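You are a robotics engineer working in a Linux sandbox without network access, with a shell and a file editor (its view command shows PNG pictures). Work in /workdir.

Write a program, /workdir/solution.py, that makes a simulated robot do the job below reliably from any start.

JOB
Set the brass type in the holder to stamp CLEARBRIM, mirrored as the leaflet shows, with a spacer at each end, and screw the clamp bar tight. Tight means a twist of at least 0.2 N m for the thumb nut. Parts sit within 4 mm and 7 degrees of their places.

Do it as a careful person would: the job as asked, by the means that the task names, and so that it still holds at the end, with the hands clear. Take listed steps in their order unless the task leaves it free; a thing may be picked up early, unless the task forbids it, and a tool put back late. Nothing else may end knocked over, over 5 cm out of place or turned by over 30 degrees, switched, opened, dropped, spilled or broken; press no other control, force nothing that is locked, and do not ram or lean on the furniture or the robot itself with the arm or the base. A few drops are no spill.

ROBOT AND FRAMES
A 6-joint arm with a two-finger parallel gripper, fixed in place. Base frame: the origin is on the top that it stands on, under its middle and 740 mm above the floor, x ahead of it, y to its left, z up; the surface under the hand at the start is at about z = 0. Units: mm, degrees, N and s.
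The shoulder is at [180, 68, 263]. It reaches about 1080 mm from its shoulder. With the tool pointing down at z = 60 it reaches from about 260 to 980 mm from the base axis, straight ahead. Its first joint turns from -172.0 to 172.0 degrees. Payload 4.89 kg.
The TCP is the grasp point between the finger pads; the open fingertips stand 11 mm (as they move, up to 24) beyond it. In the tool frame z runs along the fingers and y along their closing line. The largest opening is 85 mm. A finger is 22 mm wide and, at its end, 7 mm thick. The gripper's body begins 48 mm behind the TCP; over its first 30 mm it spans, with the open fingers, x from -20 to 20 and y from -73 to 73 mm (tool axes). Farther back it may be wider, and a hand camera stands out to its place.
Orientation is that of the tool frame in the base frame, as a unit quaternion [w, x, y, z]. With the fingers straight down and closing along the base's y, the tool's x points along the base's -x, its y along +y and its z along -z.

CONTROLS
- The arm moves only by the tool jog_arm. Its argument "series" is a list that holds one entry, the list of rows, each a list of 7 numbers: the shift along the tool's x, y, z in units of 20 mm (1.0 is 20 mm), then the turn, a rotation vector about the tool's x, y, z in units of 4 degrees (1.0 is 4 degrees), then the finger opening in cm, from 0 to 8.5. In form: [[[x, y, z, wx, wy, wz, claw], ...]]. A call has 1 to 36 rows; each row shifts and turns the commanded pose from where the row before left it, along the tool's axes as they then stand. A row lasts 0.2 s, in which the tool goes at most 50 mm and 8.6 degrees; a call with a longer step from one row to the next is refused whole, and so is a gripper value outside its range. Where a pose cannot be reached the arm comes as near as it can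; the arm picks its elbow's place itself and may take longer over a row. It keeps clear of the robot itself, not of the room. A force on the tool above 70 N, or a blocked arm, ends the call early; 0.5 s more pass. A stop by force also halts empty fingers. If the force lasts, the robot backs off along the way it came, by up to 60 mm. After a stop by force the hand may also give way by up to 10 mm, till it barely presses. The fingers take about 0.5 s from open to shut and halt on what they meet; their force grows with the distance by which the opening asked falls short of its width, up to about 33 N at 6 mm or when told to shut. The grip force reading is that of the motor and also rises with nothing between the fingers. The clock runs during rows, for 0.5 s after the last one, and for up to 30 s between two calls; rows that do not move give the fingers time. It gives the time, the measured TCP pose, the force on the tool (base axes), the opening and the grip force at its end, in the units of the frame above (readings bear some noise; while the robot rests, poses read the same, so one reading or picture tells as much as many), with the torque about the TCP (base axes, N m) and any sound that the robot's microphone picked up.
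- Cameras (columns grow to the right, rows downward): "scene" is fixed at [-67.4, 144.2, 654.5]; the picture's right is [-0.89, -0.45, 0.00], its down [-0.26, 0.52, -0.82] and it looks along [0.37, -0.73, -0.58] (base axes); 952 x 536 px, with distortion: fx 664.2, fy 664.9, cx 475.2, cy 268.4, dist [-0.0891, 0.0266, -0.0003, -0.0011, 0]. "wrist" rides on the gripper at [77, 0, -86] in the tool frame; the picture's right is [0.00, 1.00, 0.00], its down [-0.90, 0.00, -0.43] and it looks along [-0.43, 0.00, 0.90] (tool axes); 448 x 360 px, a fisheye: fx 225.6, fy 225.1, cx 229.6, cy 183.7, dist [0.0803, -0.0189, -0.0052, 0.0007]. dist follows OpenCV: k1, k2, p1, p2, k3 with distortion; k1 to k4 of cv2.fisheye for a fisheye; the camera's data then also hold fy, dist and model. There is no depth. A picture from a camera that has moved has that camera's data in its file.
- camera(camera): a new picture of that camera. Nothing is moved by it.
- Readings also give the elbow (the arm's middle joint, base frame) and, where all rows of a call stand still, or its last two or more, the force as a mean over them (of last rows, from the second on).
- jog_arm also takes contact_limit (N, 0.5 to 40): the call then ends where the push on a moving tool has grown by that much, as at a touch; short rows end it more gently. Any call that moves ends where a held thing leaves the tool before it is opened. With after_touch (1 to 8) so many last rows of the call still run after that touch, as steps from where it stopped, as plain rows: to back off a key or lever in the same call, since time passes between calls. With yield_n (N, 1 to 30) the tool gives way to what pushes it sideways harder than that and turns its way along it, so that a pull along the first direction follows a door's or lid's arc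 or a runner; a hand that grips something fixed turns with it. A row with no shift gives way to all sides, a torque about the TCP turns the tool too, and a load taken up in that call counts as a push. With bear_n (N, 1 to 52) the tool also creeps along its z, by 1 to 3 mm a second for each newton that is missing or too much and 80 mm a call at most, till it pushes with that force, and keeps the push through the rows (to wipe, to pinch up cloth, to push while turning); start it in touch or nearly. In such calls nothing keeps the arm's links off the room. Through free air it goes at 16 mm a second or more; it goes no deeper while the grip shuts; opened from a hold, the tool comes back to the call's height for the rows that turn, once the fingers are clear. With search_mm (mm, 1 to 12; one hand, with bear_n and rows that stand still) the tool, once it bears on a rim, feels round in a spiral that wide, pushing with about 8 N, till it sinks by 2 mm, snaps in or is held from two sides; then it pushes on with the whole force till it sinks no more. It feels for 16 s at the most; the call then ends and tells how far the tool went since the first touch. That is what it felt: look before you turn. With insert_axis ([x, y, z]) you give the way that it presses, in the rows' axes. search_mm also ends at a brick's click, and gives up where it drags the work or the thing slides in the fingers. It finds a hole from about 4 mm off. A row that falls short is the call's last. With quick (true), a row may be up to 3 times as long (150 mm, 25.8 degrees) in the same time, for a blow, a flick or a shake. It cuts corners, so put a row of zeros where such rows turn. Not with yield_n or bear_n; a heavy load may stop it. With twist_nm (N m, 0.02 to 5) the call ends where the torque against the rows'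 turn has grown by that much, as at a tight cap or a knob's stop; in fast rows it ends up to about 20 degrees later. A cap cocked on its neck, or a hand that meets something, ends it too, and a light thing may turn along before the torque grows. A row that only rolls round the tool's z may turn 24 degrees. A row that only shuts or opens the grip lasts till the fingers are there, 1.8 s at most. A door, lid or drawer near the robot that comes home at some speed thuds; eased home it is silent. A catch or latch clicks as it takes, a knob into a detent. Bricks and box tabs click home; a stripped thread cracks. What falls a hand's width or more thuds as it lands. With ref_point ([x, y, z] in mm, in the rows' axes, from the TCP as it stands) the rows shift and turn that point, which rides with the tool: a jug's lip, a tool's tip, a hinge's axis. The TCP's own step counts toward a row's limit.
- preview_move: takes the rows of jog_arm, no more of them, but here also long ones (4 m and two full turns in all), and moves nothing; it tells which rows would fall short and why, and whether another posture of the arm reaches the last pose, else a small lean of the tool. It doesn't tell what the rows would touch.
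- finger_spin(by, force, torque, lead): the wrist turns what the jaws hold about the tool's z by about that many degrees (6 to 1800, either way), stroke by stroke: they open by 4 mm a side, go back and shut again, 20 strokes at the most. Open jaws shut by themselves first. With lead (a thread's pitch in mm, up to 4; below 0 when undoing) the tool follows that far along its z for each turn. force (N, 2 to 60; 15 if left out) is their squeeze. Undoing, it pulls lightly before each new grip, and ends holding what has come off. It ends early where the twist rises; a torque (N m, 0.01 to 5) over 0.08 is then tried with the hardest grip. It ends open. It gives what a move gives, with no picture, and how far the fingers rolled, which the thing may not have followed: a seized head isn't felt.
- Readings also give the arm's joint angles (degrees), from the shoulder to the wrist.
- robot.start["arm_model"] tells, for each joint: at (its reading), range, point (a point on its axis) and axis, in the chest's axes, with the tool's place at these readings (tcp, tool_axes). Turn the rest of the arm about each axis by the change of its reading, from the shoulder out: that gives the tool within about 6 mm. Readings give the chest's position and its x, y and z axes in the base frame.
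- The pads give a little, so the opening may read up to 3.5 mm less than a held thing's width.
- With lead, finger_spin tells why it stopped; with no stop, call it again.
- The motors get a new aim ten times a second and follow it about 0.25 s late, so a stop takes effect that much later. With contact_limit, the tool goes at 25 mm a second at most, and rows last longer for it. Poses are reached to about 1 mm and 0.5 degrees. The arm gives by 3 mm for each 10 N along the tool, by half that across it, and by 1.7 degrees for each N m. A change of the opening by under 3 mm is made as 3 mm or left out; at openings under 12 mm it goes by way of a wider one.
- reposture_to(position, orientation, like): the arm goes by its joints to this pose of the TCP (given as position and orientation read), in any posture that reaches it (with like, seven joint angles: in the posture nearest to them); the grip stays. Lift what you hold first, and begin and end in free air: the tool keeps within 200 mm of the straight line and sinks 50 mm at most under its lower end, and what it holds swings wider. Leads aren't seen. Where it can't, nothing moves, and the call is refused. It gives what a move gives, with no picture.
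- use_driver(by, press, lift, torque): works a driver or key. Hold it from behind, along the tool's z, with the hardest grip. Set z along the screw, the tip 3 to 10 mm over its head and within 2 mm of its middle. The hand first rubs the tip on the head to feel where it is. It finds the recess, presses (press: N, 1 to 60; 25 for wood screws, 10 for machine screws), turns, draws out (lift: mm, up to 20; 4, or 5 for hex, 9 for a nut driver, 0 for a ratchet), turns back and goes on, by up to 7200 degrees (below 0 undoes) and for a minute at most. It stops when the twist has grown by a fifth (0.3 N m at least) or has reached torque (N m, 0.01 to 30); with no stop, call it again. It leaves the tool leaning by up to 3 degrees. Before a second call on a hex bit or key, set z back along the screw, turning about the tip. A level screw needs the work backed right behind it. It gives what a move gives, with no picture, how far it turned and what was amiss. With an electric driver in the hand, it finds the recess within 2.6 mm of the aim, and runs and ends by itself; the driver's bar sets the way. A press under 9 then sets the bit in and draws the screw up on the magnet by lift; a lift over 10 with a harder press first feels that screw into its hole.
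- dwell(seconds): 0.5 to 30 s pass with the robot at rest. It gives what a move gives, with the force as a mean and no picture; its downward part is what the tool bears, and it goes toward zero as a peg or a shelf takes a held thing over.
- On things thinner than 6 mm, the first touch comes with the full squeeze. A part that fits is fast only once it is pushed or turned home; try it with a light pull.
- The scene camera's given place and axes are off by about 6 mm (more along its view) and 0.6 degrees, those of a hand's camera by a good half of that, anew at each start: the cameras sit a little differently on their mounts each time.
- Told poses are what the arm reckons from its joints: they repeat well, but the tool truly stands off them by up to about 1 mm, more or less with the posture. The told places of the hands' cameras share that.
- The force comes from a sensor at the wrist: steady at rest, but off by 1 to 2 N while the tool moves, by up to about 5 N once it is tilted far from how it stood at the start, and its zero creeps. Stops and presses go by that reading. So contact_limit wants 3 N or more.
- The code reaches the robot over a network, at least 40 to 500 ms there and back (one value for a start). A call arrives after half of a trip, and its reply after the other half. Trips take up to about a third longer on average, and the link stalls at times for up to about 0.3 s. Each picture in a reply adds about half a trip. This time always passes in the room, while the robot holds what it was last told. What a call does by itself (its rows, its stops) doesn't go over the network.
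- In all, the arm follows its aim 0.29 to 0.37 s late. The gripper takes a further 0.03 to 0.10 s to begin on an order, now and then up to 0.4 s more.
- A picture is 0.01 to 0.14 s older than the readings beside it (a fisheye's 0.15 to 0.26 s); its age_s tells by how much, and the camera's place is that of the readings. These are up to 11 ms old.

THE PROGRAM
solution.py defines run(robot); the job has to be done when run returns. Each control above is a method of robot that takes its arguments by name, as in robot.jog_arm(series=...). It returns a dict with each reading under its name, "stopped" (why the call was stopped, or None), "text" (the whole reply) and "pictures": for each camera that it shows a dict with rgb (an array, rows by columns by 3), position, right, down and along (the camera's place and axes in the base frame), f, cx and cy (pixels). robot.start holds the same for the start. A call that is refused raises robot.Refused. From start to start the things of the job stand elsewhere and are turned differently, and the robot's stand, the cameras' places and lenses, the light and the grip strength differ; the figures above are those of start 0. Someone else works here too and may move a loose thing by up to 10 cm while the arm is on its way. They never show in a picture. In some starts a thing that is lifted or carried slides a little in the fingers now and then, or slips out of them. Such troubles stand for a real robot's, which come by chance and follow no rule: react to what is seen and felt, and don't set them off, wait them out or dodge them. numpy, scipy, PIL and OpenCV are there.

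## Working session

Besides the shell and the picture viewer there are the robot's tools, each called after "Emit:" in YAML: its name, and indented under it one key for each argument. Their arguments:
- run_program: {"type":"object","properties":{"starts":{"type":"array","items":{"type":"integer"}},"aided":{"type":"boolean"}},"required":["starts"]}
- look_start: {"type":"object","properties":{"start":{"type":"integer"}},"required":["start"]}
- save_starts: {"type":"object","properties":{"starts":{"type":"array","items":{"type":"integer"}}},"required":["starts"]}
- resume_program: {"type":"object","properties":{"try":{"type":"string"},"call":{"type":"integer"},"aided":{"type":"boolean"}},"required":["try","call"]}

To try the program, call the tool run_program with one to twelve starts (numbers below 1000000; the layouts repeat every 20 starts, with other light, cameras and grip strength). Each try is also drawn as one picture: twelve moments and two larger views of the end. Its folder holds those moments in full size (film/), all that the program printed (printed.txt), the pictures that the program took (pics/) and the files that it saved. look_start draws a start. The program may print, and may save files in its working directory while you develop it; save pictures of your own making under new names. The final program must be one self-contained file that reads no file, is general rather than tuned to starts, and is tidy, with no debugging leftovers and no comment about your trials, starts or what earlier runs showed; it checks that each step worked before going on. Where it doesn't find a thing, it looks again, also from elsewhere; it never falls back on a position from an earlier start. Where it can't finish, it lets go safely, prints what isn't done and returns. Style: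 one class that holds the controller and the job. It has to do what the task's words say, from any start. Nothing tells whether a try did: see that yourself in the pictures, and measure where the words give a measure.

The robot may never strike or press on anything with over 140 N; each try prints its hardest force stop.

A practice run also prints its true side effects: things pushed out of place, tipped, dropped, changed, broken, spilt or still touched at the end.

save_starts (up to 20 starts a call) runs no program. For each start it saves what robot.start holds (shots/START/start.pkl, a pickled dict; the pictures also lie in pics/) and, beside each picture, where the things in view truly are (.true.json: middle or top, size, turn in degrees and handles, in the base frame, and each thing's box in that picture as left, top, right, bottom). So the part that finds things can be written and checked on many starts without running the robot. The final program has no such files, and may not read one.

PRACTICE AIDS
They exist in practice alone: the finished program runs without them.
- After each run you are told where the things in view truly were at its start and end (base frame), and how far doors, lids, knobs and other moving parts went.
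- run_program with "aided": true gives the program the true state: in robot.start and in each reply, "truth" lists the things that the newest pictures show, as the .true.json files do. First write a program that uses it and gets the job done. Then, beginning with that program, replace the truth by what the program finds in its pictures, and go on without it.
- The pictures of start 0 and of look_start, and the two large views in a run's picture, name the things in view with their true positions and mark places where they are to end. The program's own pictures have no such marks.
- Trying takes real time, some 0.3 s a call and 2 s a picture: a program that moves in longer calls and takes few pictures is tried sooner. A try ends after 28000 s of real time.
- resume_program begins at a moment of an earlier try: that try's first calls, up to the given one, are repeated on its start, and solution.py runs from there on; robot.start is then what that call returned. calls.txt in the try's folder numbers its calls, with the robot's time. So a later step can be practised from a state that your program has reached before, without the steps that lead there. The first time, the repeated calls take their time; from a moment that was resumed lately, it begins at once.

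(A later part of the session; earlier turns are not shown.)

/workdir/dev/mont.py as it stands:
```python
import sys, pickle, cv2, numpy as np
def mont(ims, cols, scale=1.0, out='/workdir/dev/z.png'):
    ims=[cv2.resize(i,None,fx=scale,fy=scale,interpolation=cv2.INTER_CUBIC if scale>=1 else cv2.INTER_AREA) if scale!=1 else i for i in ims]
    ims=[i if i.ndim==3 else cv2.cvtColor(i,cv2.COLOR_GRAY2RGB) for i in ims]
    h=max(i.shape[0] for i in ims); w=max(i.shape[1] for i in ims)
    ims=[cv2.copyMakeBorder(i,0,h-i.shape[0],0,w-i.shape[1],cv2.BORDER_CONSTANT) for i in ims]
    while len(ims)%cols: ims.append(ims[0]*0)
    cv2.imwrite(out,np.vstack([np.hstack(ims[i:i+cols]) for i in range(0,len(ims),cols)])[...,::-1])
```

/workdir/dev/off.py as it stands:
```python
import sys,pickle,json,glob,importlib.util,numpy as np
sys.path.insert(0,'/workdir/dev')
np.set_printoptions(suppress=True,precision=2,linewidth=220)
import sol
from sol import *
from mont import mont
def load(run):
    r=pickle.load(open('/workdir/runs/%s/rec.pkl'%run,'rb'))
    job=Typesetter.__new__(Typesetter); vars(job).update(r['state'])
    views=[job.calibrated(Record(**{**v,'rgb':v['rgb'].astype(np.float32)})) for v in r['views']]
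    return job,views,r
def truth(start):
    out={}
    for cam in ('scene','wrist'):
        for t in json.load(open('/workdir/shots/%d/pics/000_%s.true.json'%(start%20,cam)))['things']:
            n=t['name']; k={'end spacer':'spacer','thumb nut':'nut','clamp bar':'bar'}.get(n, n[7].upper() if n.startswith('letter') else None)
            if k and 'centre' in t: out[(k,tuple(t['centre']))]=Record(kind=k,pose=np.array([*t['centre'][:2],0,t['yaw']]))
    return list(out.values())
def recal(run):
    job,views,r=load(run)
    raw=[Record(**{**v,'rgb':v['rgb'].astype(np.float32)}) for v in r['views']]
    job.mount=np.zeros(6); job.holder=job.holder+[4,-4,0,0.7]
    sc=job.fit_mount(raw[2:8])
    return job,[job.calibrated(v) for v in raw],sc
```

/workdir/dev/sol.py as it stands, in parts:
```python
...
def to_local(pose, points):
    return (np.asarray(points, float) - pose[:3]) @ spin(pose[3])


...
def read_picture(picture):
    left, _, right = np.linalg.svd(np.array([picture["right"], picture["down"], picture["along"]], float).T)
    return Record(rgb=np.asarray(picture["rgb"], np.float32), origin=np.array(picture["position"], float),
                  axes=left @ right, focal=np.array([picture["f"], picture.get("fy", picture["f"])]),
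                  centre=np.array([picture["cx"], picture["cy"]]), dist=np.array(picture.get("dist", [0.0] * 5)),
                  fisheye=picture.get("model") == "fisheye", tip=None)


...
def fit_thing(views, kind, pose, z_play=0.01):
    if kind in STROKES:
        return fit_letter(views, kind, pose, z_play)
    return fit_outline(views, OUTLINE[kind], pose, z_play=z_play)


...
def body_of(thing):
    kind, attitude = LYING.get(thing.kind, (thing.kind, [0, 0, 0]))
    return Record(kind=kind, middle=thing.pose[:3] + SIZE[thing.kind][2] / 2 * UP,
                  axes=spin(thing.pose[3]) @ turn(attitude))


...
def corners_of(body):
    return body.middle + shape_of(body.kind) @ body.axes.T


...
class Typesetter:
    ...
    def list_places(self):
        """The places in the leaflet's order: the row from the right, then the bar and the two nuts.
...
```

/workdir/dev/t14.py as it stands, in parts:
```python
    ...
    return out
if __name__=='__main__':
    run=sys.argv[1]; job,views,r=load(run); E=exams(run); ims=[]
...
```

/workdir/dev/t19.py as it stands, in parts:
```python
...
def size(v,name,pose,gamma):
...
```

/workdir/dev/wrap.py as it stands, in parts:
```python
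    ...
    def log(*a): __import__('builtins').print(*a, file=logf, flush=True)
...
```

```bash
cd /workdir/dev; cat > rowpics.py <<'EOF'
from off import *
import os
def pics(run):
    d='/workdir/runs/%s/pics/'%run; out=[]
    for f in os.listdir(d):
        if f.endswith('_wrist.json'):
            j=json.load(open(d+f)); out.append((int(f.split('_')[0]),np.array(j['position']),d+f[:-4]+'png',j))
    return sorted(out,key=lambda e:e[0])
def show(run,calls,cols=4,size=(448,360)):
    P={c:p for c,_,p,_ in pics(run)}; ims=[]
    for c in calls:
        im=cv2.resize(cv2.imread(P[c]),size); cv2.putText(im,str(c),(8,size[1]-10),0,0.7,(0,255,255),2); ims.append(im)
    ims+=[ims[0]*0]*(-len(ims)%cols)
    cv2.imwrite('z.png',np.vstack([np.hstack(ims[i:i+cols]) for i in range(0,len(ims),cols)]))
if __name__=='__main__':
    for run,h in (('039_start145',[600,-230,0,180]),('039_start146',[261.6,-587.6,0,135])):
        print(run,[(c,*to_local(np.array(h,float),p).round().astype(int).tolist()) for c,p,_,_ in pics(run) if 400<c<620])
EOF
python3 rowpics.py
```

```text
039_start145 [(401, -140, 11, 169), (405, 181, -155, 163), (410, 180, -152, 121), (414, -168, -65, 152), (416, -167, 9, 152), (434, -163, 10, 165), (439, 1, -9, 210), (445, 76, -337, 164), (450, 76, -336, 117), (456, 107, -15, 175), (490, 228, -99, 163), (494, 0, -29, 209), (498, 31, 1, 209), (503, 121, -129, 390), (506, 124, -151, 260), (510, 2, -8, 210), (513, 1, -9, 210), (514, 1, -9, 210), (517, -14, -5, 210), (521, 15, 25, 210), (526, -84, -20, 240), (531, 22, 1, 175), (536, -187, 1, 175), (541, -2, 77, 174), (545, -150, -70, 175), (549, -73, 114, 174), (553, -73, -95, 175), (556, -151, 91, 175), (559, -2, -58, 175), (581, -148, -130, 240), (584, -42, -110, 175), (587, -253, -111, 174), (590, -66, -34, 174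), (594, -215, -183, 174), (597, -138, 5, 174), (600, -138, -207, 174), (603, -215, -20, 175), (606, -66, -168, 174), (611, -64, -20, 240), (616, 42, 0, 175)]
039_start146 [(403, -184, -123, 164), (408, -180, -122, 120), (412, 93, -66, 150), (414, 93, 7, 150), (429, 97, 8, 163), (433, 143, -101, 164), (438, 142, -101, 122), (442, 74, -66, 152), (444, 72, 6, 152), (459, 77, 9, 165), (463, 20, -177, 164), (468, 18, -177, 121), (473, -97, -66, 152), (475, -97, 7, 152), (489, -92, 9, 165), (493, 211, -220, 164), (499, 209, -220, 120), (503, 39, -66, 151), (505, 39, 8, 150), (523, -28, -161, 239), (526, 78, -141, 175), (530, -131, -140, 174), (533, 54, -62, 175), (536, -93, -212, 174), (539, -16, -25, 175), (542, -16, -235, 175), (545, -93, -50, 175), (548, 54, -197, 175), (554, 3, -10, 210), (559, -4, -200, 164), (564, -4, -200, 120), (568, 39, -66, 151), (570, 40, 8, 151), (583, 43, 9, 164), (588, -156, -99, 164), (593, -158, -100, 120), (597, 22, -66, 166), (599, 23, 8, 152), (613, 26, 9, 164), (617, 96, -97, 164)]
```

```bash
cd /workdir/dev; python3 -c "
from rowpics import *
show('039_start145',[439,450,456,490,510,521],3)"; sed -n '450,492p' ../runs/039_start145/calls.txt | tr '\n' ';'
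```

```text
450 627.9 s camera;451 628.0 s preview_move;452 633.3 s jog_arm;453 633.4 s camera;454 634.3 s jog_arm;455 634.4 s preview_move;456 636.1 s jog_arm;457 641.4 s jog_arm;458 641.4 s camera;459 641.8 s preview_move;460 643.3 s jog_arm;461 643.3 s camera;462 644.2 s preview_move;463 645.9 s jog_arm;464 646.8 s jog_arm;465 646.8 s camera;466 647.1 s preview_move;467 648.0 s jog_arm;468 648.0 s camera;469 648.2 s camera;470 648.3 s preview_move;471 649.2 s jog_arm;472 649.3 s camera;473 649.4 s preview_move;474 650.5 s jog_arm;475 655.8 s jog_arm;476 655.9 s camera;477 656.8 s jog_arm;478 656.9 s preview_move;479 657.8 s jog_arm;480 663.0 s jog_arm;481 663.1 s camera;482 676.8 s preview_move;483 678.3 s jog_arm;484 679.3 s jog_arm;485 679.4 s camera;486 679.5 s preview_move;487 680.6 s jog_arm;488 682.5 s jog_arm;489 683.7 s jog_arm;490 683.8 s camera;491 683.9 s preview_move;492 685.0 s jog_arm;
```

View /workdir/dev/z.png

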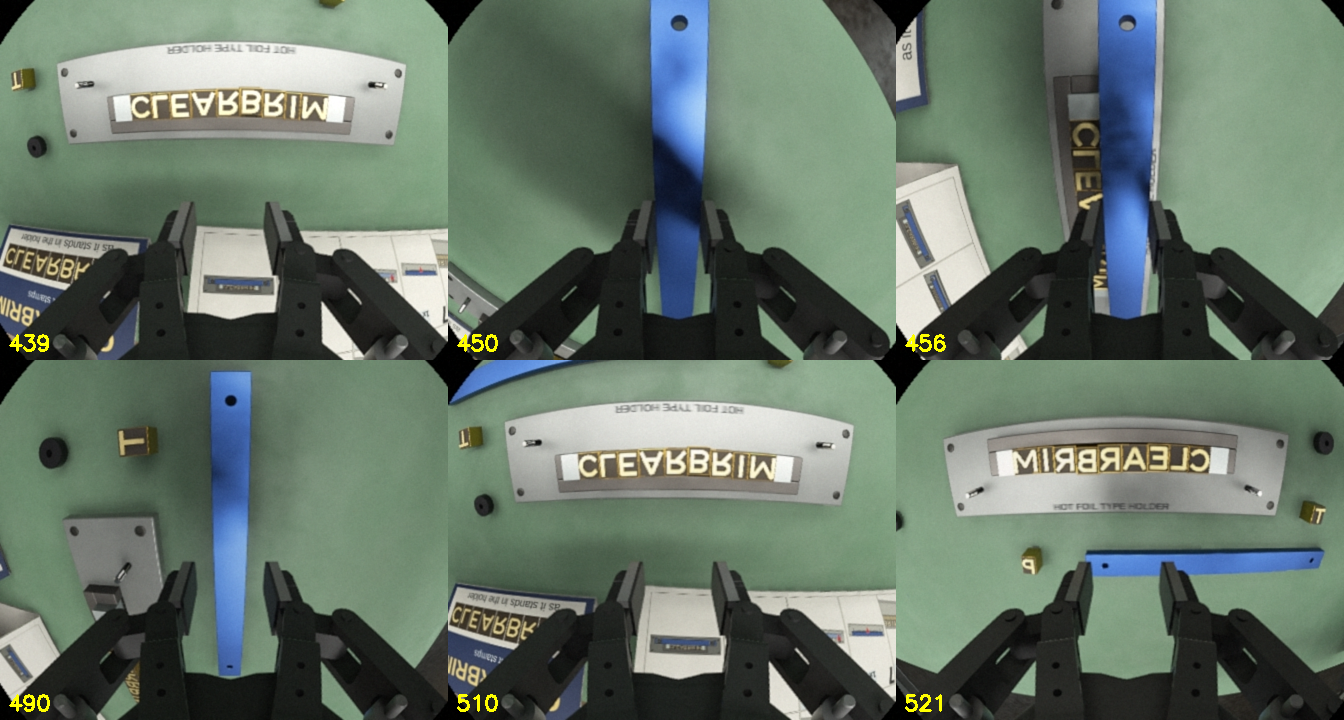

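```bash
cd /workdir/dev; python3 -c "
from rowpics import *
h=np.array([600,-230,0,180.])
L=[(c,*to_local(h,p).round().astype(int).tolist()) for c,p,_,_ in pics('039_start145') if 240<c<440]
print(L)
h=np.array([261.6,-587.6,0,135.])
print([(c,*to_local(h,p).round().astype(int).tolist()) for c,p,_,_ in pics('039_start146') if 617<c<760])
"
```

```text
[(247, -56, 11, 164), (251, 17, -107, 165), (257, 18, -108, 122), (261, -82, -66, 153), (263, -82, 9, 153), (278, -77, 9, 165), (282, -101, -92, 163), (288, -101, -91, 122), (292, -100, -65, 153), (294, -100, 10, 153), (309, -95, 11, 165), (313, 108, -20, 165), (319, 108, -21, 121), (323, -116, -66, 167), (325, -115, 8, 153), (340, -110, 10, 165), (344, -207, -71, 165), (349, -219, -74, 122), (353, -133, -65, 152), (355, -133, 8, 152), (370, -128, 10, 165), (374, -44, -64, 163), (380, -44, -64, 126), (384, -145, -65, 172), (386, -145, 9, 157), (401, -140, 11, 169), (405, 181, -155, 163), (410, 180, -152, 121), (414, -168, -65, 152), (416, -167, 9, 152), (434, -163, 10, 165), (439, 1, -9, 210)]
[(623, 95, -97, 120), (627, -143, -66, 151), (629, -144, 8, 151), (644, -139, 10, 164), (648, -280, -161, 164), (653, -282, -155, 120), (658, -10, -66, 150), (660, -10, 7, 151), (676, -8, 9, 164), (681, -81, -6, 209), (684, 3, -11, 209), (685, 3, -11, 209), (688, -62, -5, 209), (692, -33, 24, 209), (698, -82, -21, 239), (702, 22, -1, 175), (707, -187, -2, 175), (712, -1, 75, 175), (716, -149, -71, 176), (720, -72, 113, 175), (724, -73, -97, 175), (727, -150, 89, 175), (731, -1, -60, 175), (753, -27, -129, 239), (756, 78, -110, 175), (759, -132, -109, 174)]
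```

```bash
cd /workdir/dev; cat > t28.py <<'EOF'
from rowpics import *
ims=[]
for run,cs in (('039_start145',[309,323,325,340,355,370]),('039_start146',[644,660,676,684,688,692])):
    P={c:p for c,_,p,_ in pics(run)}
    for c in cs:
        im=cv2.imread(P[c]); 
        im=im[110:290,140:320] if c not in (684,688,692) else im[20:200,(200 if c==684 else 140 if c==688 else 60):][:,:180]
        im=cv2.resize(im,(330,330),interpolation=cv2.INTER_CUBIC); cv2.putText(im,str(c),(8,320),0,0.7,(0,255,255),2); ims.append(im)
cv2.imwrite('z.png',np.vstack([np.hstack(ims[i:i+4]) for i in range(0,12,4)]))
EOF
python3 t28.py
```

```text
(no output)
```

View /workdir/dev/z.png

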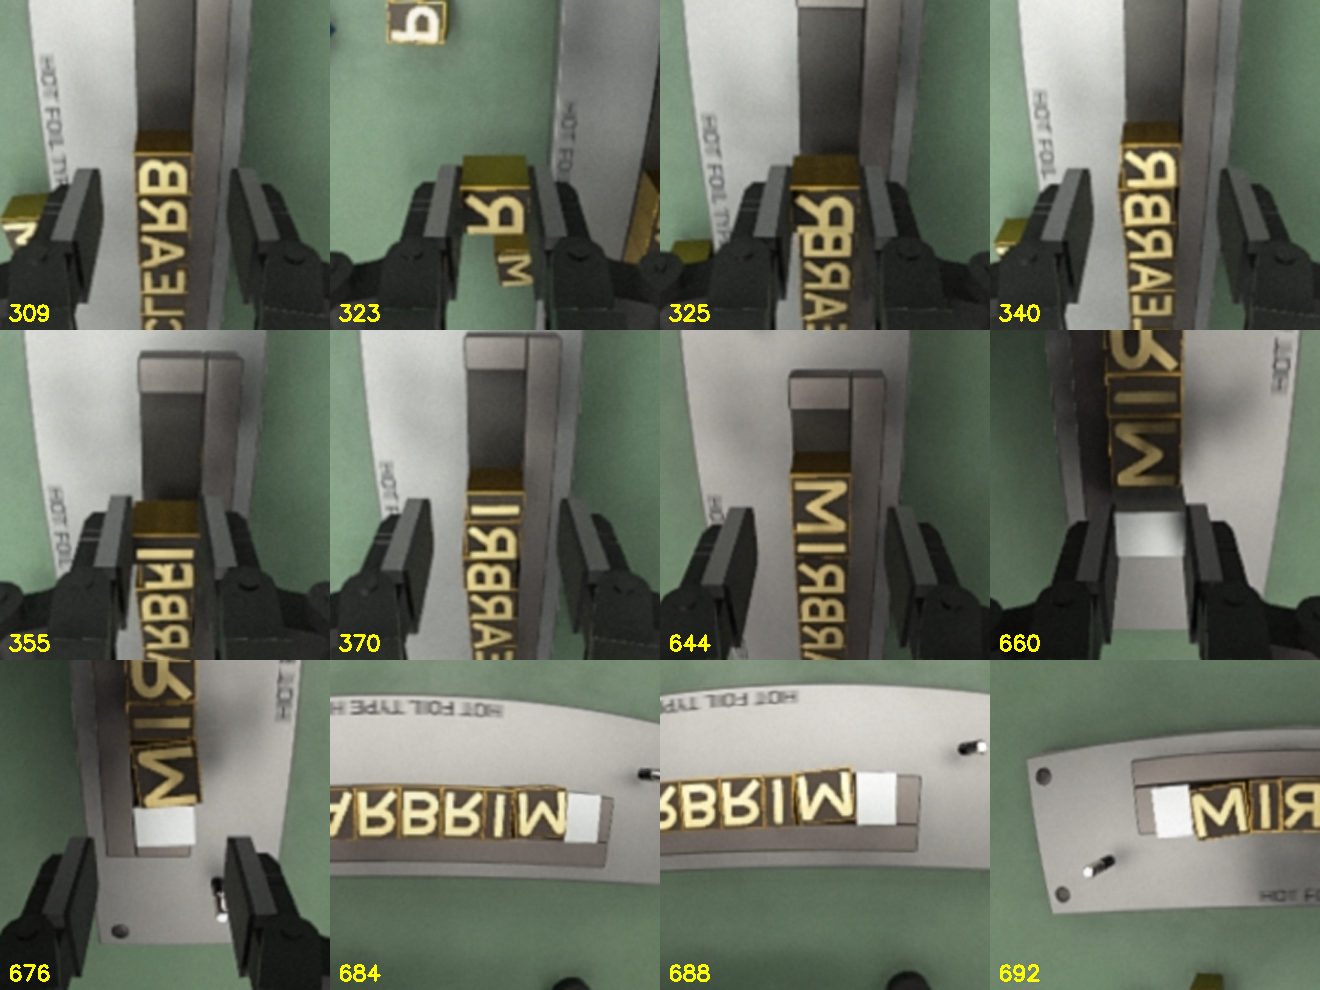

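```bash
cd /workdir/dev; cat > t29.py <<'EOF'
from off import *
import re,os
from multiprocessing import Pool
def one(run):
    job,views,r=load(run); job.list_places()
    lines=open('/workdir/runs/%s/log.txt'%run).read().split('\n')
    idx=[i for i,l in enumerate(lines) if l.startswith('> start_bar')]
    if not idx: return None
    j=max(i for i in range(idx[0]) if lines[i].startswith('> first_amiss')) if any(l.startswith('> first_amiss') for l in lines[:idx[0]]) else None
    if j is None: return None
    n=next(int(m.group(1)) for l in lines[j:] for m in [re.search(r'view (\d+)',l)] if m)
    row=job.places[:11]
    poses=[fit_thing([views[n]],p.kind,p.pose)[0] for p in row]
    d=np.array([to_local(p.pose,q[:3])[1] for p,q in zip(row,poses)])
    t=np.array([q[3]-p.pose[3] for p,q in zip(row,poses)])
    front=np.array([to_local(job.holder,corners_of(body_of(Record(kind=p.kind,pose=q))))[:,1].min() for p,q in zip(row,poses)])
    return run,np.median(d),(np.median(front)-front),np.abs(t).max()
runs=[r for r in sorted(os.listdir('/workdir/runs')) if r[:3] in('030','032','034','040') and os.path.exists('/workdir/runs/%s/rec.pkl'%r)]
np.set_printoptions(precision=1)
with Pool(2) as p:
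    for x in p.map(one,runs):
        if x: print(x[0],'%.1f'%x[1],x[2],'%.1f'%x[3])
EOF
timeout 500 python3 t29.py; grep -E "^(> (set_piece|retrieve|look_at|lift|drag|start_)|< (choose_grip None|examine))" ../runs/040_start147/log.txt | cut -c1-60 | awk '{printf "%s %s %s; ", $1,$2,$3}' | sed 's/> //g;s/\[<//g' | fold -w 200
```

```text
030_start100 -0.7 [ 0.  -0.   0.3  0.   0.1  0.   0.1 -0.1 -0.6 -0.5 -0.2] 1.0
030_start101 0.7 [-0.1  0.3  0.2  0.3  0.2  0.   0.  -0.3 -0.2 -0.5 -0.3] 1.8
030_start102 -0.3 [-0.2  0.1 -0.3 -0.1  0.4  0.   0.1  0.1  0.  -0.6 -0.5] 1.0
030_start103 -0.3 [-0.2  0.   0.1 -0.2 -0.  -0.   0.1  0.1  0.6  0.  -0.4] 0.8
030_start104 -0.2 [ 0.2  0.1  0.4  0.1  0.   0.  -0.1 -0.2 -0.2 -0.2 -0.4] 0.7
030_start105 0.1 [ 0.   0.1  0.  -0.1 -0.2  0.1  0.   0.1 -0.  -0.1 -0.3] 0.8
030_start106 -0.6 [-0.1 -0.1 -0.2 -0.1  0.   0.   0.2  0.2  0.1  0.3 -0.6] 1.1
030_start107 -0.3 [-0.2 -0.   0.3  0.  -0.3  0.   0.2  0.  -0.  -0.2  0. ] 0.9
030_start116 -0.5 [-0.3  0.1  0.4  0.2  0.4  0.   0.3 -0.4 -0.3 -0.3 -0.2] 0.6
030_start117 -0.2 [ 0.2  0.3  0.2  0.   0.1  0.  -0.  -0.  -0.  -0.2 -0. ] 1.5
030_start118 -0.5 [ 0.  -0.1  0.1 -0.  -0.1  0.2  0.1  0.1 -0.1 -0.   0. ] 1.0
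030_start119 0.4 [ 0.   0.3  0.1  0.   0.1 -0.   0.  -0.1 -0.  -0.3 -0. ] 2.1
032_start108 -0.3 [-0.   0.1 -0.1 -0.1  0.  -0.   0.   0.1  0.1  0.  -0.1] 0.9
032_start110 0.1 [ 0.   0.1  0.  -0.2 -0.   0.1 -0.   0.1 -0.  -0.2  0.1] 1.0
032_start111 -0.4 [-0.2  0.1  0.  -0.1  0.1 -0.1  0.3 -0.2 -0.   0.6  0.2] 1.6
032_start113 -0.4 [-0.3  0.   0.  -0.   0.1  0.3  0.4  0.2 -0.5 -0.6 -0.4] 1.7
032_start114 -0.8 [-0.3 -0.   0.1 -0.2 -0.   0.   0.3  0.3  0.3 -0.3  0.2] 1.1
034_start124 -0.4 [ 0.1  0.   0.3  0.5  0.  -0.2 -0.   0.1 -0.1 -0.6 -0.3] 1.0
034_start125 -0.2 [-0.3  0.1  0.1  0.   0.2 -0.1  0.1  0.2 -0.1 -0.4 -0.1] 1.0
034_start126 1.1 [ 0.   0.1  0.3 -0.1 -0.1 -0.2  0.1  0.   0.  -0.1 -0.1] 0.7
034_start127 -0.1 [ 0.1  0.1  0.2  0.  -0.  -0.2  0.2 -0.4 -0.1 -0.4  0. ] 1.8
034_start128 -0.3 [-0.   0.1  0.  -0.2  0.2  0.3  0.4 -0.1 -0.2  0.  -0.2] 1.4
034_start129 0.3 [ 0.   0.2  0.2  0.   0.  -0.   0.  -0.1 -0.2 -0.2 -0.2] 0.8
034_start130 0.9 [-0.2 -0.1 -0.  -0.2  0.   0.2 -0.   0.5  0.2  0.1  0.3] 0.7
034_start131 -0.7 [ 0.   0.   0.  -0.2  0.1 -0.1  0.2  0.  -0.1 -0.  -0.4] 0.9
034_start136 0.1 [ 0.  -0.2 -0.2 -0.1  0.2  0.2  0.1 -0.2  0.2  0.1 -0.2] 0.8
034_start137 -0.4 [ 0.6 -0.  -0.  -0.1  0.   0.3  0.4  0.2  0.3 -0.1 -0.1] 0.8
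034_start138 -0.6 [-0.3 -0.1  0.  -0.2  0.1  0.2  0.2  0.3  0.1 -0.1 -0.5] 0.8
034_start139 -0.1 [-0.   0.3  0.7  0.   0.1  0.4  0.8 -0.1 -0.3 -0.  -0.2] 1.6
040_start140 -0.4 [-0.3 -0.   0.1  0.  -0.3 -0.1  0.   0.1  0.5 -0.4  0.1] 0.9
040_start144 -0.1 [-0.1  0.   0.3  0.3  0.5  0.2  0.6 -0.  -0.3 -0.6 -0.3] 0.8
040_start145 1.3 [ 0.   0.5  0.5 -0.1  0.3  0.2 -0.  -0.1  0.2 -0.4 -0.1] 1.6
040_start146 -0.4 [-0.3 -0.1  0.1 -0.1  0.   0.1  0.3  0.2  0.  -0.1 -0.2] 0.7
040_start147 0.2 [ 0.1 -0.  -0.  -0.1 -0.1  0.1  0.3  0.  -0.1  0.1  0.5] 0.9
040_start154 -0.1 [ 0.1  0.4  0.2 -0.1 -0.   0.   0.  -0.1  0.2 -0.1 -0.1] 0.9
retrieve []; < examine_bar <bar; set_piece spacer; look_at spacer; set_piece C; look_at C; set_piece L; look_at L; set_piece E; look_at E; set_piece A; look_at A; set_piece R; look_at R; set_piece B; 
look_at B; set_piece R; look_at R; set_piece I; look_at I; set_piece M; look_at M; set_piece spacer; look_at spacer; start_bar bar; look_at bar; start_nut nut; look_at nut; start_nut nut; < choose_gri
p None; retrieve []; < examine <nut; lift nut; < examine <nut; look_at nut; 
```

```bash
cd /workdir/dev; for L in ../runs/040_start147/log.txt ../runs/034_start138/log.txt; do n=$(grep -n "^> lift \[<nut" $L | head -1 | cut -d: -f1); sed -n "$((n-1)),$((n+235))p" $L | grep -v -E "view [0-9]+$|^< lose|^> lose" | sed -E 's/#[0-9]+ preview/preview/; s/row [0-9, ]+\(row [0-9]+//' | cut -c1-150 | uniq -c | head -34; echo; done; grep -c preview ../runs/0{30,34,40}*/log.txt | tr '\n' ' ' | sed 's/..\/runs\///g;s/\/log.txt//g'
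```

```text
      1 < choose_roll <nut [ 148.18 -228.31    5.78] 139.47 15 15.00 38 [8.   0.   5.57] -6.37> 
      1 > lift [<nut [ 154.27 -233.51    6.7 ] up [0. 0. 1.]> <nut [ 148.18 -228.31    5.78] 139.47 15 15.00 38 [8.   0.   5.57] -6.37>] 
      1    #570 jog_arm t=945 [181.5, -354.7, 99.7] F [0.0, 0.3, -0.6] Tz 0.0 gap 40.3  
      1    #571 jog_arm t=948 [152.8, -231.9, 98.5] F [0.0, -0.3, -0.5] Tz -0.01 gap 40.3  
      1    #572 jog_arm t=949 [152.6, -232.3, 98.2] F [0.1, 0.0, -0.7] Tz 0.0 gap 37.1  
      1    #573 jog_arm{'contact_limit': 5} t=955 [153.5, -233.2, 28.9] F [0.1, 0.2, -0.4] Tz 0.03 gap 37.1  
      1    #574 jog_arm t=956 [153.5, -233.3, 28.9] F [0.3, -0.1, 0.7] Tz 0.02 gap 25.9  
      1    #575 jog_arm t=957 [153.4, -233.2, 34.1] F [-0.2, -0.2, -1.1] Tz -0.02 gap 25.9  
      1    #576 jog_arm t=958 [153.6, -232.9, 76.8] F [0.1, 0.2, -1.5] Tz 0.0 gap 25.9  {'out of reach, approached as far as the arm can': ": the arm would me
      1 < lift None 
      1 > put_aside [] 
     10    preview would fall short: : the arm would meet the robot
      1    preview would fall short: : the arm would meet the
      7    preview would fall short: : the arm would meet the robot
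      1    preview would fall short: : the arm would meet the ro
      3    preview would fall short: : the arm would meet the robot
      1    preview would fall short: : the arm would me
      1    preview would fall short: : the arm would meet the robot
      1    preview would fall short: : the arm would me
      1    preview would fall short: : the arm would meet the robot
      1    preview would fall short: : the arm would meet the
      1    preview would fall short: : the arm would meet the ro
      1    preview would fall short: : the arm wo
      7    preview would fall short: : the arm would meet the robot
      1    preview would fall short: : the arm would
      1    preview would fall short: : the arm would meet the ro
      1    preview would fall short: : the arm would me
      1    preview would fall short: : the arm would meet the
      1    preview would fall short: : the arm wo
      2    preview would fall short: : the arm would meet the ro
      3    preview would fall short: : the arm would meet the robot
      1    preview would fall short: : the arm would meet the ro
      1    preview would fall short: : the arm would meet the robot
      1    preview would fall short: : the arm would meet the

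      1 < choose_roll <nut [ 524.44 -323.99   11.26] 8.69 60 -30.00 37 [ 3.86 -0.    6.8 ] 5.18> 
      1 > lift [<nut [ 518.51 -324.89    7.4 ] up [ 0.  0. -1.]> <nut [ 524.44 -323.99   11.26] 8.69 60 -30.00 37 [ 3.86 -0.    6.8 ] 5.18>] 
      1    #648 jog_arm t=1173 [512.6, -262.3, 86.4] F [-1.5, 1.1, 0.6] Tz -0.05 gap 39.9  
      1    #649 jog_arm t=1175 [503.9, -263.1, 77.0] F [-1.7, 0.5, 0.3] Tz -0.05 gap 39.9  
      1    #650 jog_arm t=1177 [503.9, -327.0, 75.7] F [-1.7, 0.9, -0.1] Tz -0.11 gap 39.9  
      1    #651 jog_arm t=1179 [503.9, -327.0, 75.7] F [-1.7, 0.8, 0.1] Tz -0.1 gap 36.8  
      1    #652 jog_arm{'contact_limit': 5} t=1183 [504.0, -326.7, 21.9] F [-1.9, 0.8, 0.4] Tz -0.1 gap 36.8  
      1    #653 jog_arm t=1185 [504.1, -326.7, 22.0] F [-1.6, 1.0, 0.8] Tz -0.1 gap 25.6  
      1    #654 jog_arm t=1186 [504.1, -327.1, 27.9] F [-2.4, 0.6, -0.7] Tz -0.11 gap 25.6  
      1    #655 jog_arm t=1188 [503.9, -327.0, 76.3] F [-1.7, 1.0, -0.5] Tz -0.14 gap 25.6  
      1 < lift None 
      1 > put_aside [] 
     69    preview would fall short: : the arm would meet the robot
      1    preview would fall short: : the arm would meet the r
     39    preview would fall short: : the arm would meet the robot
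      1    preview would fall short: : the arm would meet t
      1    preview would fall short: : the arm would meet the robot
      1    preview would fall short: : the arm would meet t
     45    preview would fall short: : the arm would meet the robot
      1    preview would fall short: : the arm would meet t
      1    preview would fall short: : the arm would meet the robot
      1    preview would fall short: : the arm would meet t
     20    preview would fall short: : the arm would meet the robot
      1 > carry [[ 629.98  -40.13    0.1  -122.59] 46.00] 
      1    #836 jog_arm t=1266 [504.3, -272.7, 66.2] F [-2.0, 0.3, -0.5] Tz -0.03 gap 24.4  {'out of reach, approached as far as the arm can': ": the arm woul
      1    #837 jog_arm t=1268 [512.2, -262.0, 74.2] F [-0.9, 0.9, -0.9] Tz -0.03 gap 23.9  
      1    #838 jog_arm t=1276 [617.9, -58.7, 74.3] F [-1.3, -1.0, -0.3] Tz -0.01 gap 23.9  
      1    #839 jog_arm t=1278 [620.7, -53.9, 74.0] F [-1.5, -1.5, -1.1] Tz 0.0 gap 23.9  
      1 < carry 6.90 
      1 > touch_down [6.90 8] 
      1    #840 jog_arm{'contact_limit': 5} t=1282 [621.3, -53.6, 30.8] F [-1.3, -0.7, -0.7] Tz -0.02 gap 23.9  
      1    #841 jog_arm{'contact_limit': 3} t=1284 [621.5, -53.7, 28.3] F [-1.7, -0.8, -0.1] Tz -0.04 gap 23.9 stopped in row 9: the force on the tool changed
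      1    #842 jog_arm{'contact_limit': 3} t=1286 [621.6, -53.2, 28.3] F [-2.0, -0.2, 0.2] Tz -0.04 gap 23.9 stopped in row 5: the force on the tool changed 
      1 < touch_down 0.59 

030_start100:46 030_start101:46 030_start102:91 030_start103:45 030_start104:65 030_start105:133 030_start106:109 030_start107:109 030_start116:198 030_start117:66 030_start118:102 030_start119:45 034_start124:65 034_start125:120 034_start126:133 034_start127:167 034_start128:79 034_start129:57 034_start130:134 034_start131:105 034_start136:162 034_start137:68 034_start138:321 034_start139:87 040_start140:109 040_start144:121 040_start145:45 040_start146:135 040_start147:290 040_start153:221 040_start154:163 
```

```bash
cd /workdir/dev; sed -n '884,888p' ../runs/040_start154/calls.txt; grep -h "#887" ../runs/040_start154/log.txt | cut -c200-600; cat > ../solution.py <<'EOF'
def run(robot):
    def show(r): print(r['time'], r['position'], r['ft_force'], r['torque'], r['finger_gap'], r['gripper_force'], r['joint angles'], r['stopped'])
    show(robot.start)
    r = robot.finger_spin(by=900, force=15, torque=0.25, lead=1.0); show(r); print(r['text'][:900])
EOF
```

```text
884 1474.0 s jog_arm
885 1475.1 s jog_arm
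886 1476.8 s jog_arm
887 1477.8 s finger_spin
888 1478.7 s jog_arm
ngs are from  {'stops so far': '1, the hardest at 70 N', 'fingers rolled': 0.0, 'strokes': 0}
```

Emit:
resume_program:
  try: "040_start154"
  call: 886

```text
start 154: the program ran to its end; ended at 1478 s after 1 calls; force stops 1, the hardest at 70 N; side effects: ft nut0 is still touched; picture: runs/041_start154/film.png
truly, at the start (base frame, mm): end spacer middle [708.0, -287.0, 10.0], turned -46.0 degrees; letter c type middle [438.0, -296.0, 12.0], turned 39.0 degrees; letter l type middle [736.0, -219.0, 12.0], turned -134.0 degrees; letter e type middle [790.0, -170.0, 12.0], turned 133.0 degrees; letter a type middle [766.0, -342.0, 12.0], turned 16.0 degrees; letter r type middle [382.0, -173.0, 12.0], turned 164.0 degrees; letter b type middle [575.0, -173.0, 12.0], turned 31.0 degrees; letter r type middle [263.0, -161.0, 12.0], turned -23.0 degrees; letter i type middle [699.0, -142.0, 12.0], turned 50.0 degrees; letter m type middle [519.0, -131.0, 12.0], turned -157.0 degrees; end spacer middle [202.0, -184.0, 10.0], turned -150.0 degrees; clamp bar middle [576.0, 7.0, 6.0], turned -37.0 degrees; thumb nut middle [348.0, -59.0, 7.0], turned -106.0 degrees; thumb nut middle [767.0, -90.0, 7.0], turned -64.0 degrees; letter p type middle [637.0, -135.0, 12.0], turned 176.0 degrees; letter t type middle [325.0, -195.0, 12.0], turned -180.0 degrees
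truly, at the end (base frame, mm): end spacer middle [463.0, -240.0, 28.0], turned 0.0 degrees; letter c type middle [480.0, -240.0, 30.0], turned -180.0 degrees; letter l type middle [497.0, -240.0, 30.0], turned -180.0 degrees; letter e type middle [512.0, -240.0, 30.0], turned -180.0 degrees; letter a type middle [530.0, -240.0, 30.0], turned -180.0 degrees; letter r type middle [548.0, -240.0, 30.0], turned -180.0 degrees; letter b type middle [566.0, -240.0, 30.0], turned -180.0 degrees; letter r type middle [583.0, -240.0, 30.0], turned -180.0 degrees; letter i type middle [597.0, -240.0, 30.0], turned 0.0 degrees; letter m type middle [615.0, -240.0, 30.0], turned -180.0 degrees; end spacer middle [634.0, -240.0, 28.0], turned -180.0 degrees; clamp bar middle [550.0, -216.0, 20.0], turned 0.0 degrees; thumb nut middle [421.0, -216.0, 33.0], turned -23.0 degrees; thumb nut middle [767.0, -90.0, 7.0], turned -64.0 degrees; letter t type middle [325.0, -195.0, 12.0], turned -180.0 degrees; letter p type middle [637.0, -135.0, 12.0], turned 176.0 degrees
1476.8 [421.7, -216.7, 55.7] [0.3, -0.7, -0.7] [0.09, 0.05, 0.01] 38.2 0.0 [-49.7, 20.7, 0.0, 136.9, 157.4, 89.7, 130.1] None
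1477.8 [421.6, -216.0, 55.5] [0.3, -0.1, -0.4] [0.16, 0.1, -0.01] 24.1 39.4 [-49.6, 20.8, 0.0, 136.9, 157.6, 89.7, 130.2] the force on the tool passed its limit at 70 N (the readings are from after the stop); the commanded pose is now the measured one
time: 1477.8
position: [421.6, -216.0, 55.5]
orientation: [-0.003, 1.0, 0.002, 0.002]
ft_force: [0.3, -0.1, -0.4]
torque: [0.16, 0.1, -0.01]
finger_gap: 24.1
gripper_force: 39.4
joint angles: [-49.6, 20.8, 0.0, 136.9, 157.6, 89.7, 130.2]
elbow: [162.9, -109.8, 659.9]
chest position: [0.1, 0.0, 263.0]
chest axes: [[1.0, 0.0, 0.0], [0.0, 1.0, 0.0], [0.0, 0.0, 1.0]]
stops so far: 1, the hardest at 70 N
stopped: the force on the tool passed its limit at 70 N (the readings are from after the stop); the commanded pose is now the measured one
fingers rolled: 0.0
strokes: 0
```

```bash
cd /workdir/dev; cat > ../solution.py <<'EOF'
import numpy as np
from scipy.spatial.transform import Rotation
def run(robot):
    r = robot.start
    def R(r):
        w, x, y, z = r['orientation']; return Rotation.from_quat([x, y, z, w]).as_matrix()
    R0 = R(r)
    def go(r, p, gap):
        rv = Rotation.from_matrix(R(r).T @ R0).as_rotvec(degrees=True); n = int(np.linalg.norm(rv) / 8) + 1
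        if n > 1: r = robot.jog_arm(series=[[[0, 0, 0, *(rv / 4 / n), gap]] * n])
        return robot.jog_arm(series=[[[*((np.array(p) - r['position']) @ R(r) / 20), 0, 0, 0, gap]] + [[0] * 6 + [gap]] * 2])
    for force, gap in ((15, 3.8), (8, 3.8), (15, 3.1)):
        out = []
        for dx, dy in ((0, 0), (0, -0.6), (0, -1.2), (0, -2), (0, 0.7), (0, 1.4), (0, 2.5), (1, 0), (-1, 0), (-1, -1)):
            r = robot.jog_arm(series=[[[0] * 6 + [gap]] * 3])
            r = go(r, [421.7 + dx, -216.7 + dy, 55.7], gap)
            r = robot.finger_spin(by=6, force=force, torque=0.25, lead=1.0)
            out.append('%s:%s' % ((dx, dy), (r['stopped'] or '-')[38:48] or '-'))
        print(force, gap, ' '.join(out), r.get('stops so far'))
EOF
```

```text
(no output)
```

Emit:
resume_program:
  try: "040_start154"
  call: 886

```text
start 154: the program ran to its end; ended at 1722 s after 104 calls; force stops 1, the hardest at 70 N; side effects: none; picture: runs/042_start154/film.png
truly, at the start (base frame, mm): end spacer middle [708.0, -287.0, 10.0], turned -46.0 degrees; letter c type middle [438.0, -296.0, 12.0], turned 39.0 degrees; letter l type middle [736.0, -219.0, 12.0], turned -134.0 degrees; letter e type middle [790.0, -170.0, 12.0], turned 133.0 degrees; letter a type middle [766.0, -342.0, 12.0], turned 16.0 degrees; letter r type middle [382.0, -173.0, 12.0], turned 164.0 degrees; letter b type middle [575.0, -173.0, 12.0], turned 31.0 degrees; letter r type middle [263.0, -161.0, 12.0], turned -23.0 degrees; letter i type middle [699.0, -142.0, 12.0], turned 50.0 degrees; letter m type middle [519.0, -131.0, 12.0], turned -157.0 degrees; end spacer middle [202.0, -184.0, 10.0], turned -150.0 degrees; clamp bar middle [576.0, 7.0, 6.0],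 turned -37.0 degrees; thumb nut middle [348.0, -59.0, 7.0], turned -106.0 degrees; thumb nut middle [767.0, -90.0, 7.0], turned -64.0 degrees; letter p type middle [637.0, -135.0, 12.0], turned 176.0 degrees; letter t type middle [325.0, -195.0, 12.0], turned -180.0 degrees
truly, at the end (base frame, mm): end spacer middle [463.0, -240.0, 28.0], turned 0.0 degrees; letter c type middle [480.0, -240.0, 30.0], turned -180.0 degrees; letter l type middle [497.0, -240.0, 30.0], turned -180.0 degrees; letter e type middle [512.0, -240.0, 30.0], turned -180.0 degrees; letter a type middle [530.0, -240.0, 30.0], turned -180.0 degrees; letter r type middle [548.0, -240.0, 30.0], turned -180.0 degrees; letter b type middle [566.0, -240.0, 30.0], turned -180.0 degrees; letter r type middle [583.0, -240.0, 30.0], turned -180.0 degrees; letter i type middle [597.0, -240.0, 30.0], turned 0.0 degrees; letter m type middle [615.0, -240.0, 30.0], turned -180.0 degrees; end spacer middle [634.0, -240.0, 28.0], turned -180.0 degrees; clamp bar middle [550.0, -216.0, 20.0], turned 0.0 degrees; thumb nut middle [421.0, -216.0, 33.0], turned -162.0 degrees; thumb nut middle [767.0, -90.0, 7.0], turned -64.0 degrees; letter t type middle [325.0, -195.0, 12.0], turned -180.0 degrees; letter p type middle [637.0, -135.0, 12.0], turned 176.0 degrees
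15 3.8 (0, 0):- (0, -0.6):- (0, -1.2):- (0, -2): at 70 N ( (0, 0.7):- (0, 1.4):- (0, 2.5):- (1, 0):- (-1, 0):- (-1, -1):- 1, the hardest at 70 N
8 3.8 (0, 0):- (0, -0.6):- (0, -1.2):- (0, -2):- (0, 0.7):- (0, 1.4):- (0, 2.5):- (1, 0):- (-1, 0):- (-1, -1):- 1, the hardest at 70 N
15 3.1 (0, 0):- (0, -0.6):- (0, -1.2):- (0, -2):- (0, 0.7):- (0, 1.4):- (0, 2.5):- (1, 0):- (-1, 0):- (-1, -1):- 1, the hardest at 70 N
```

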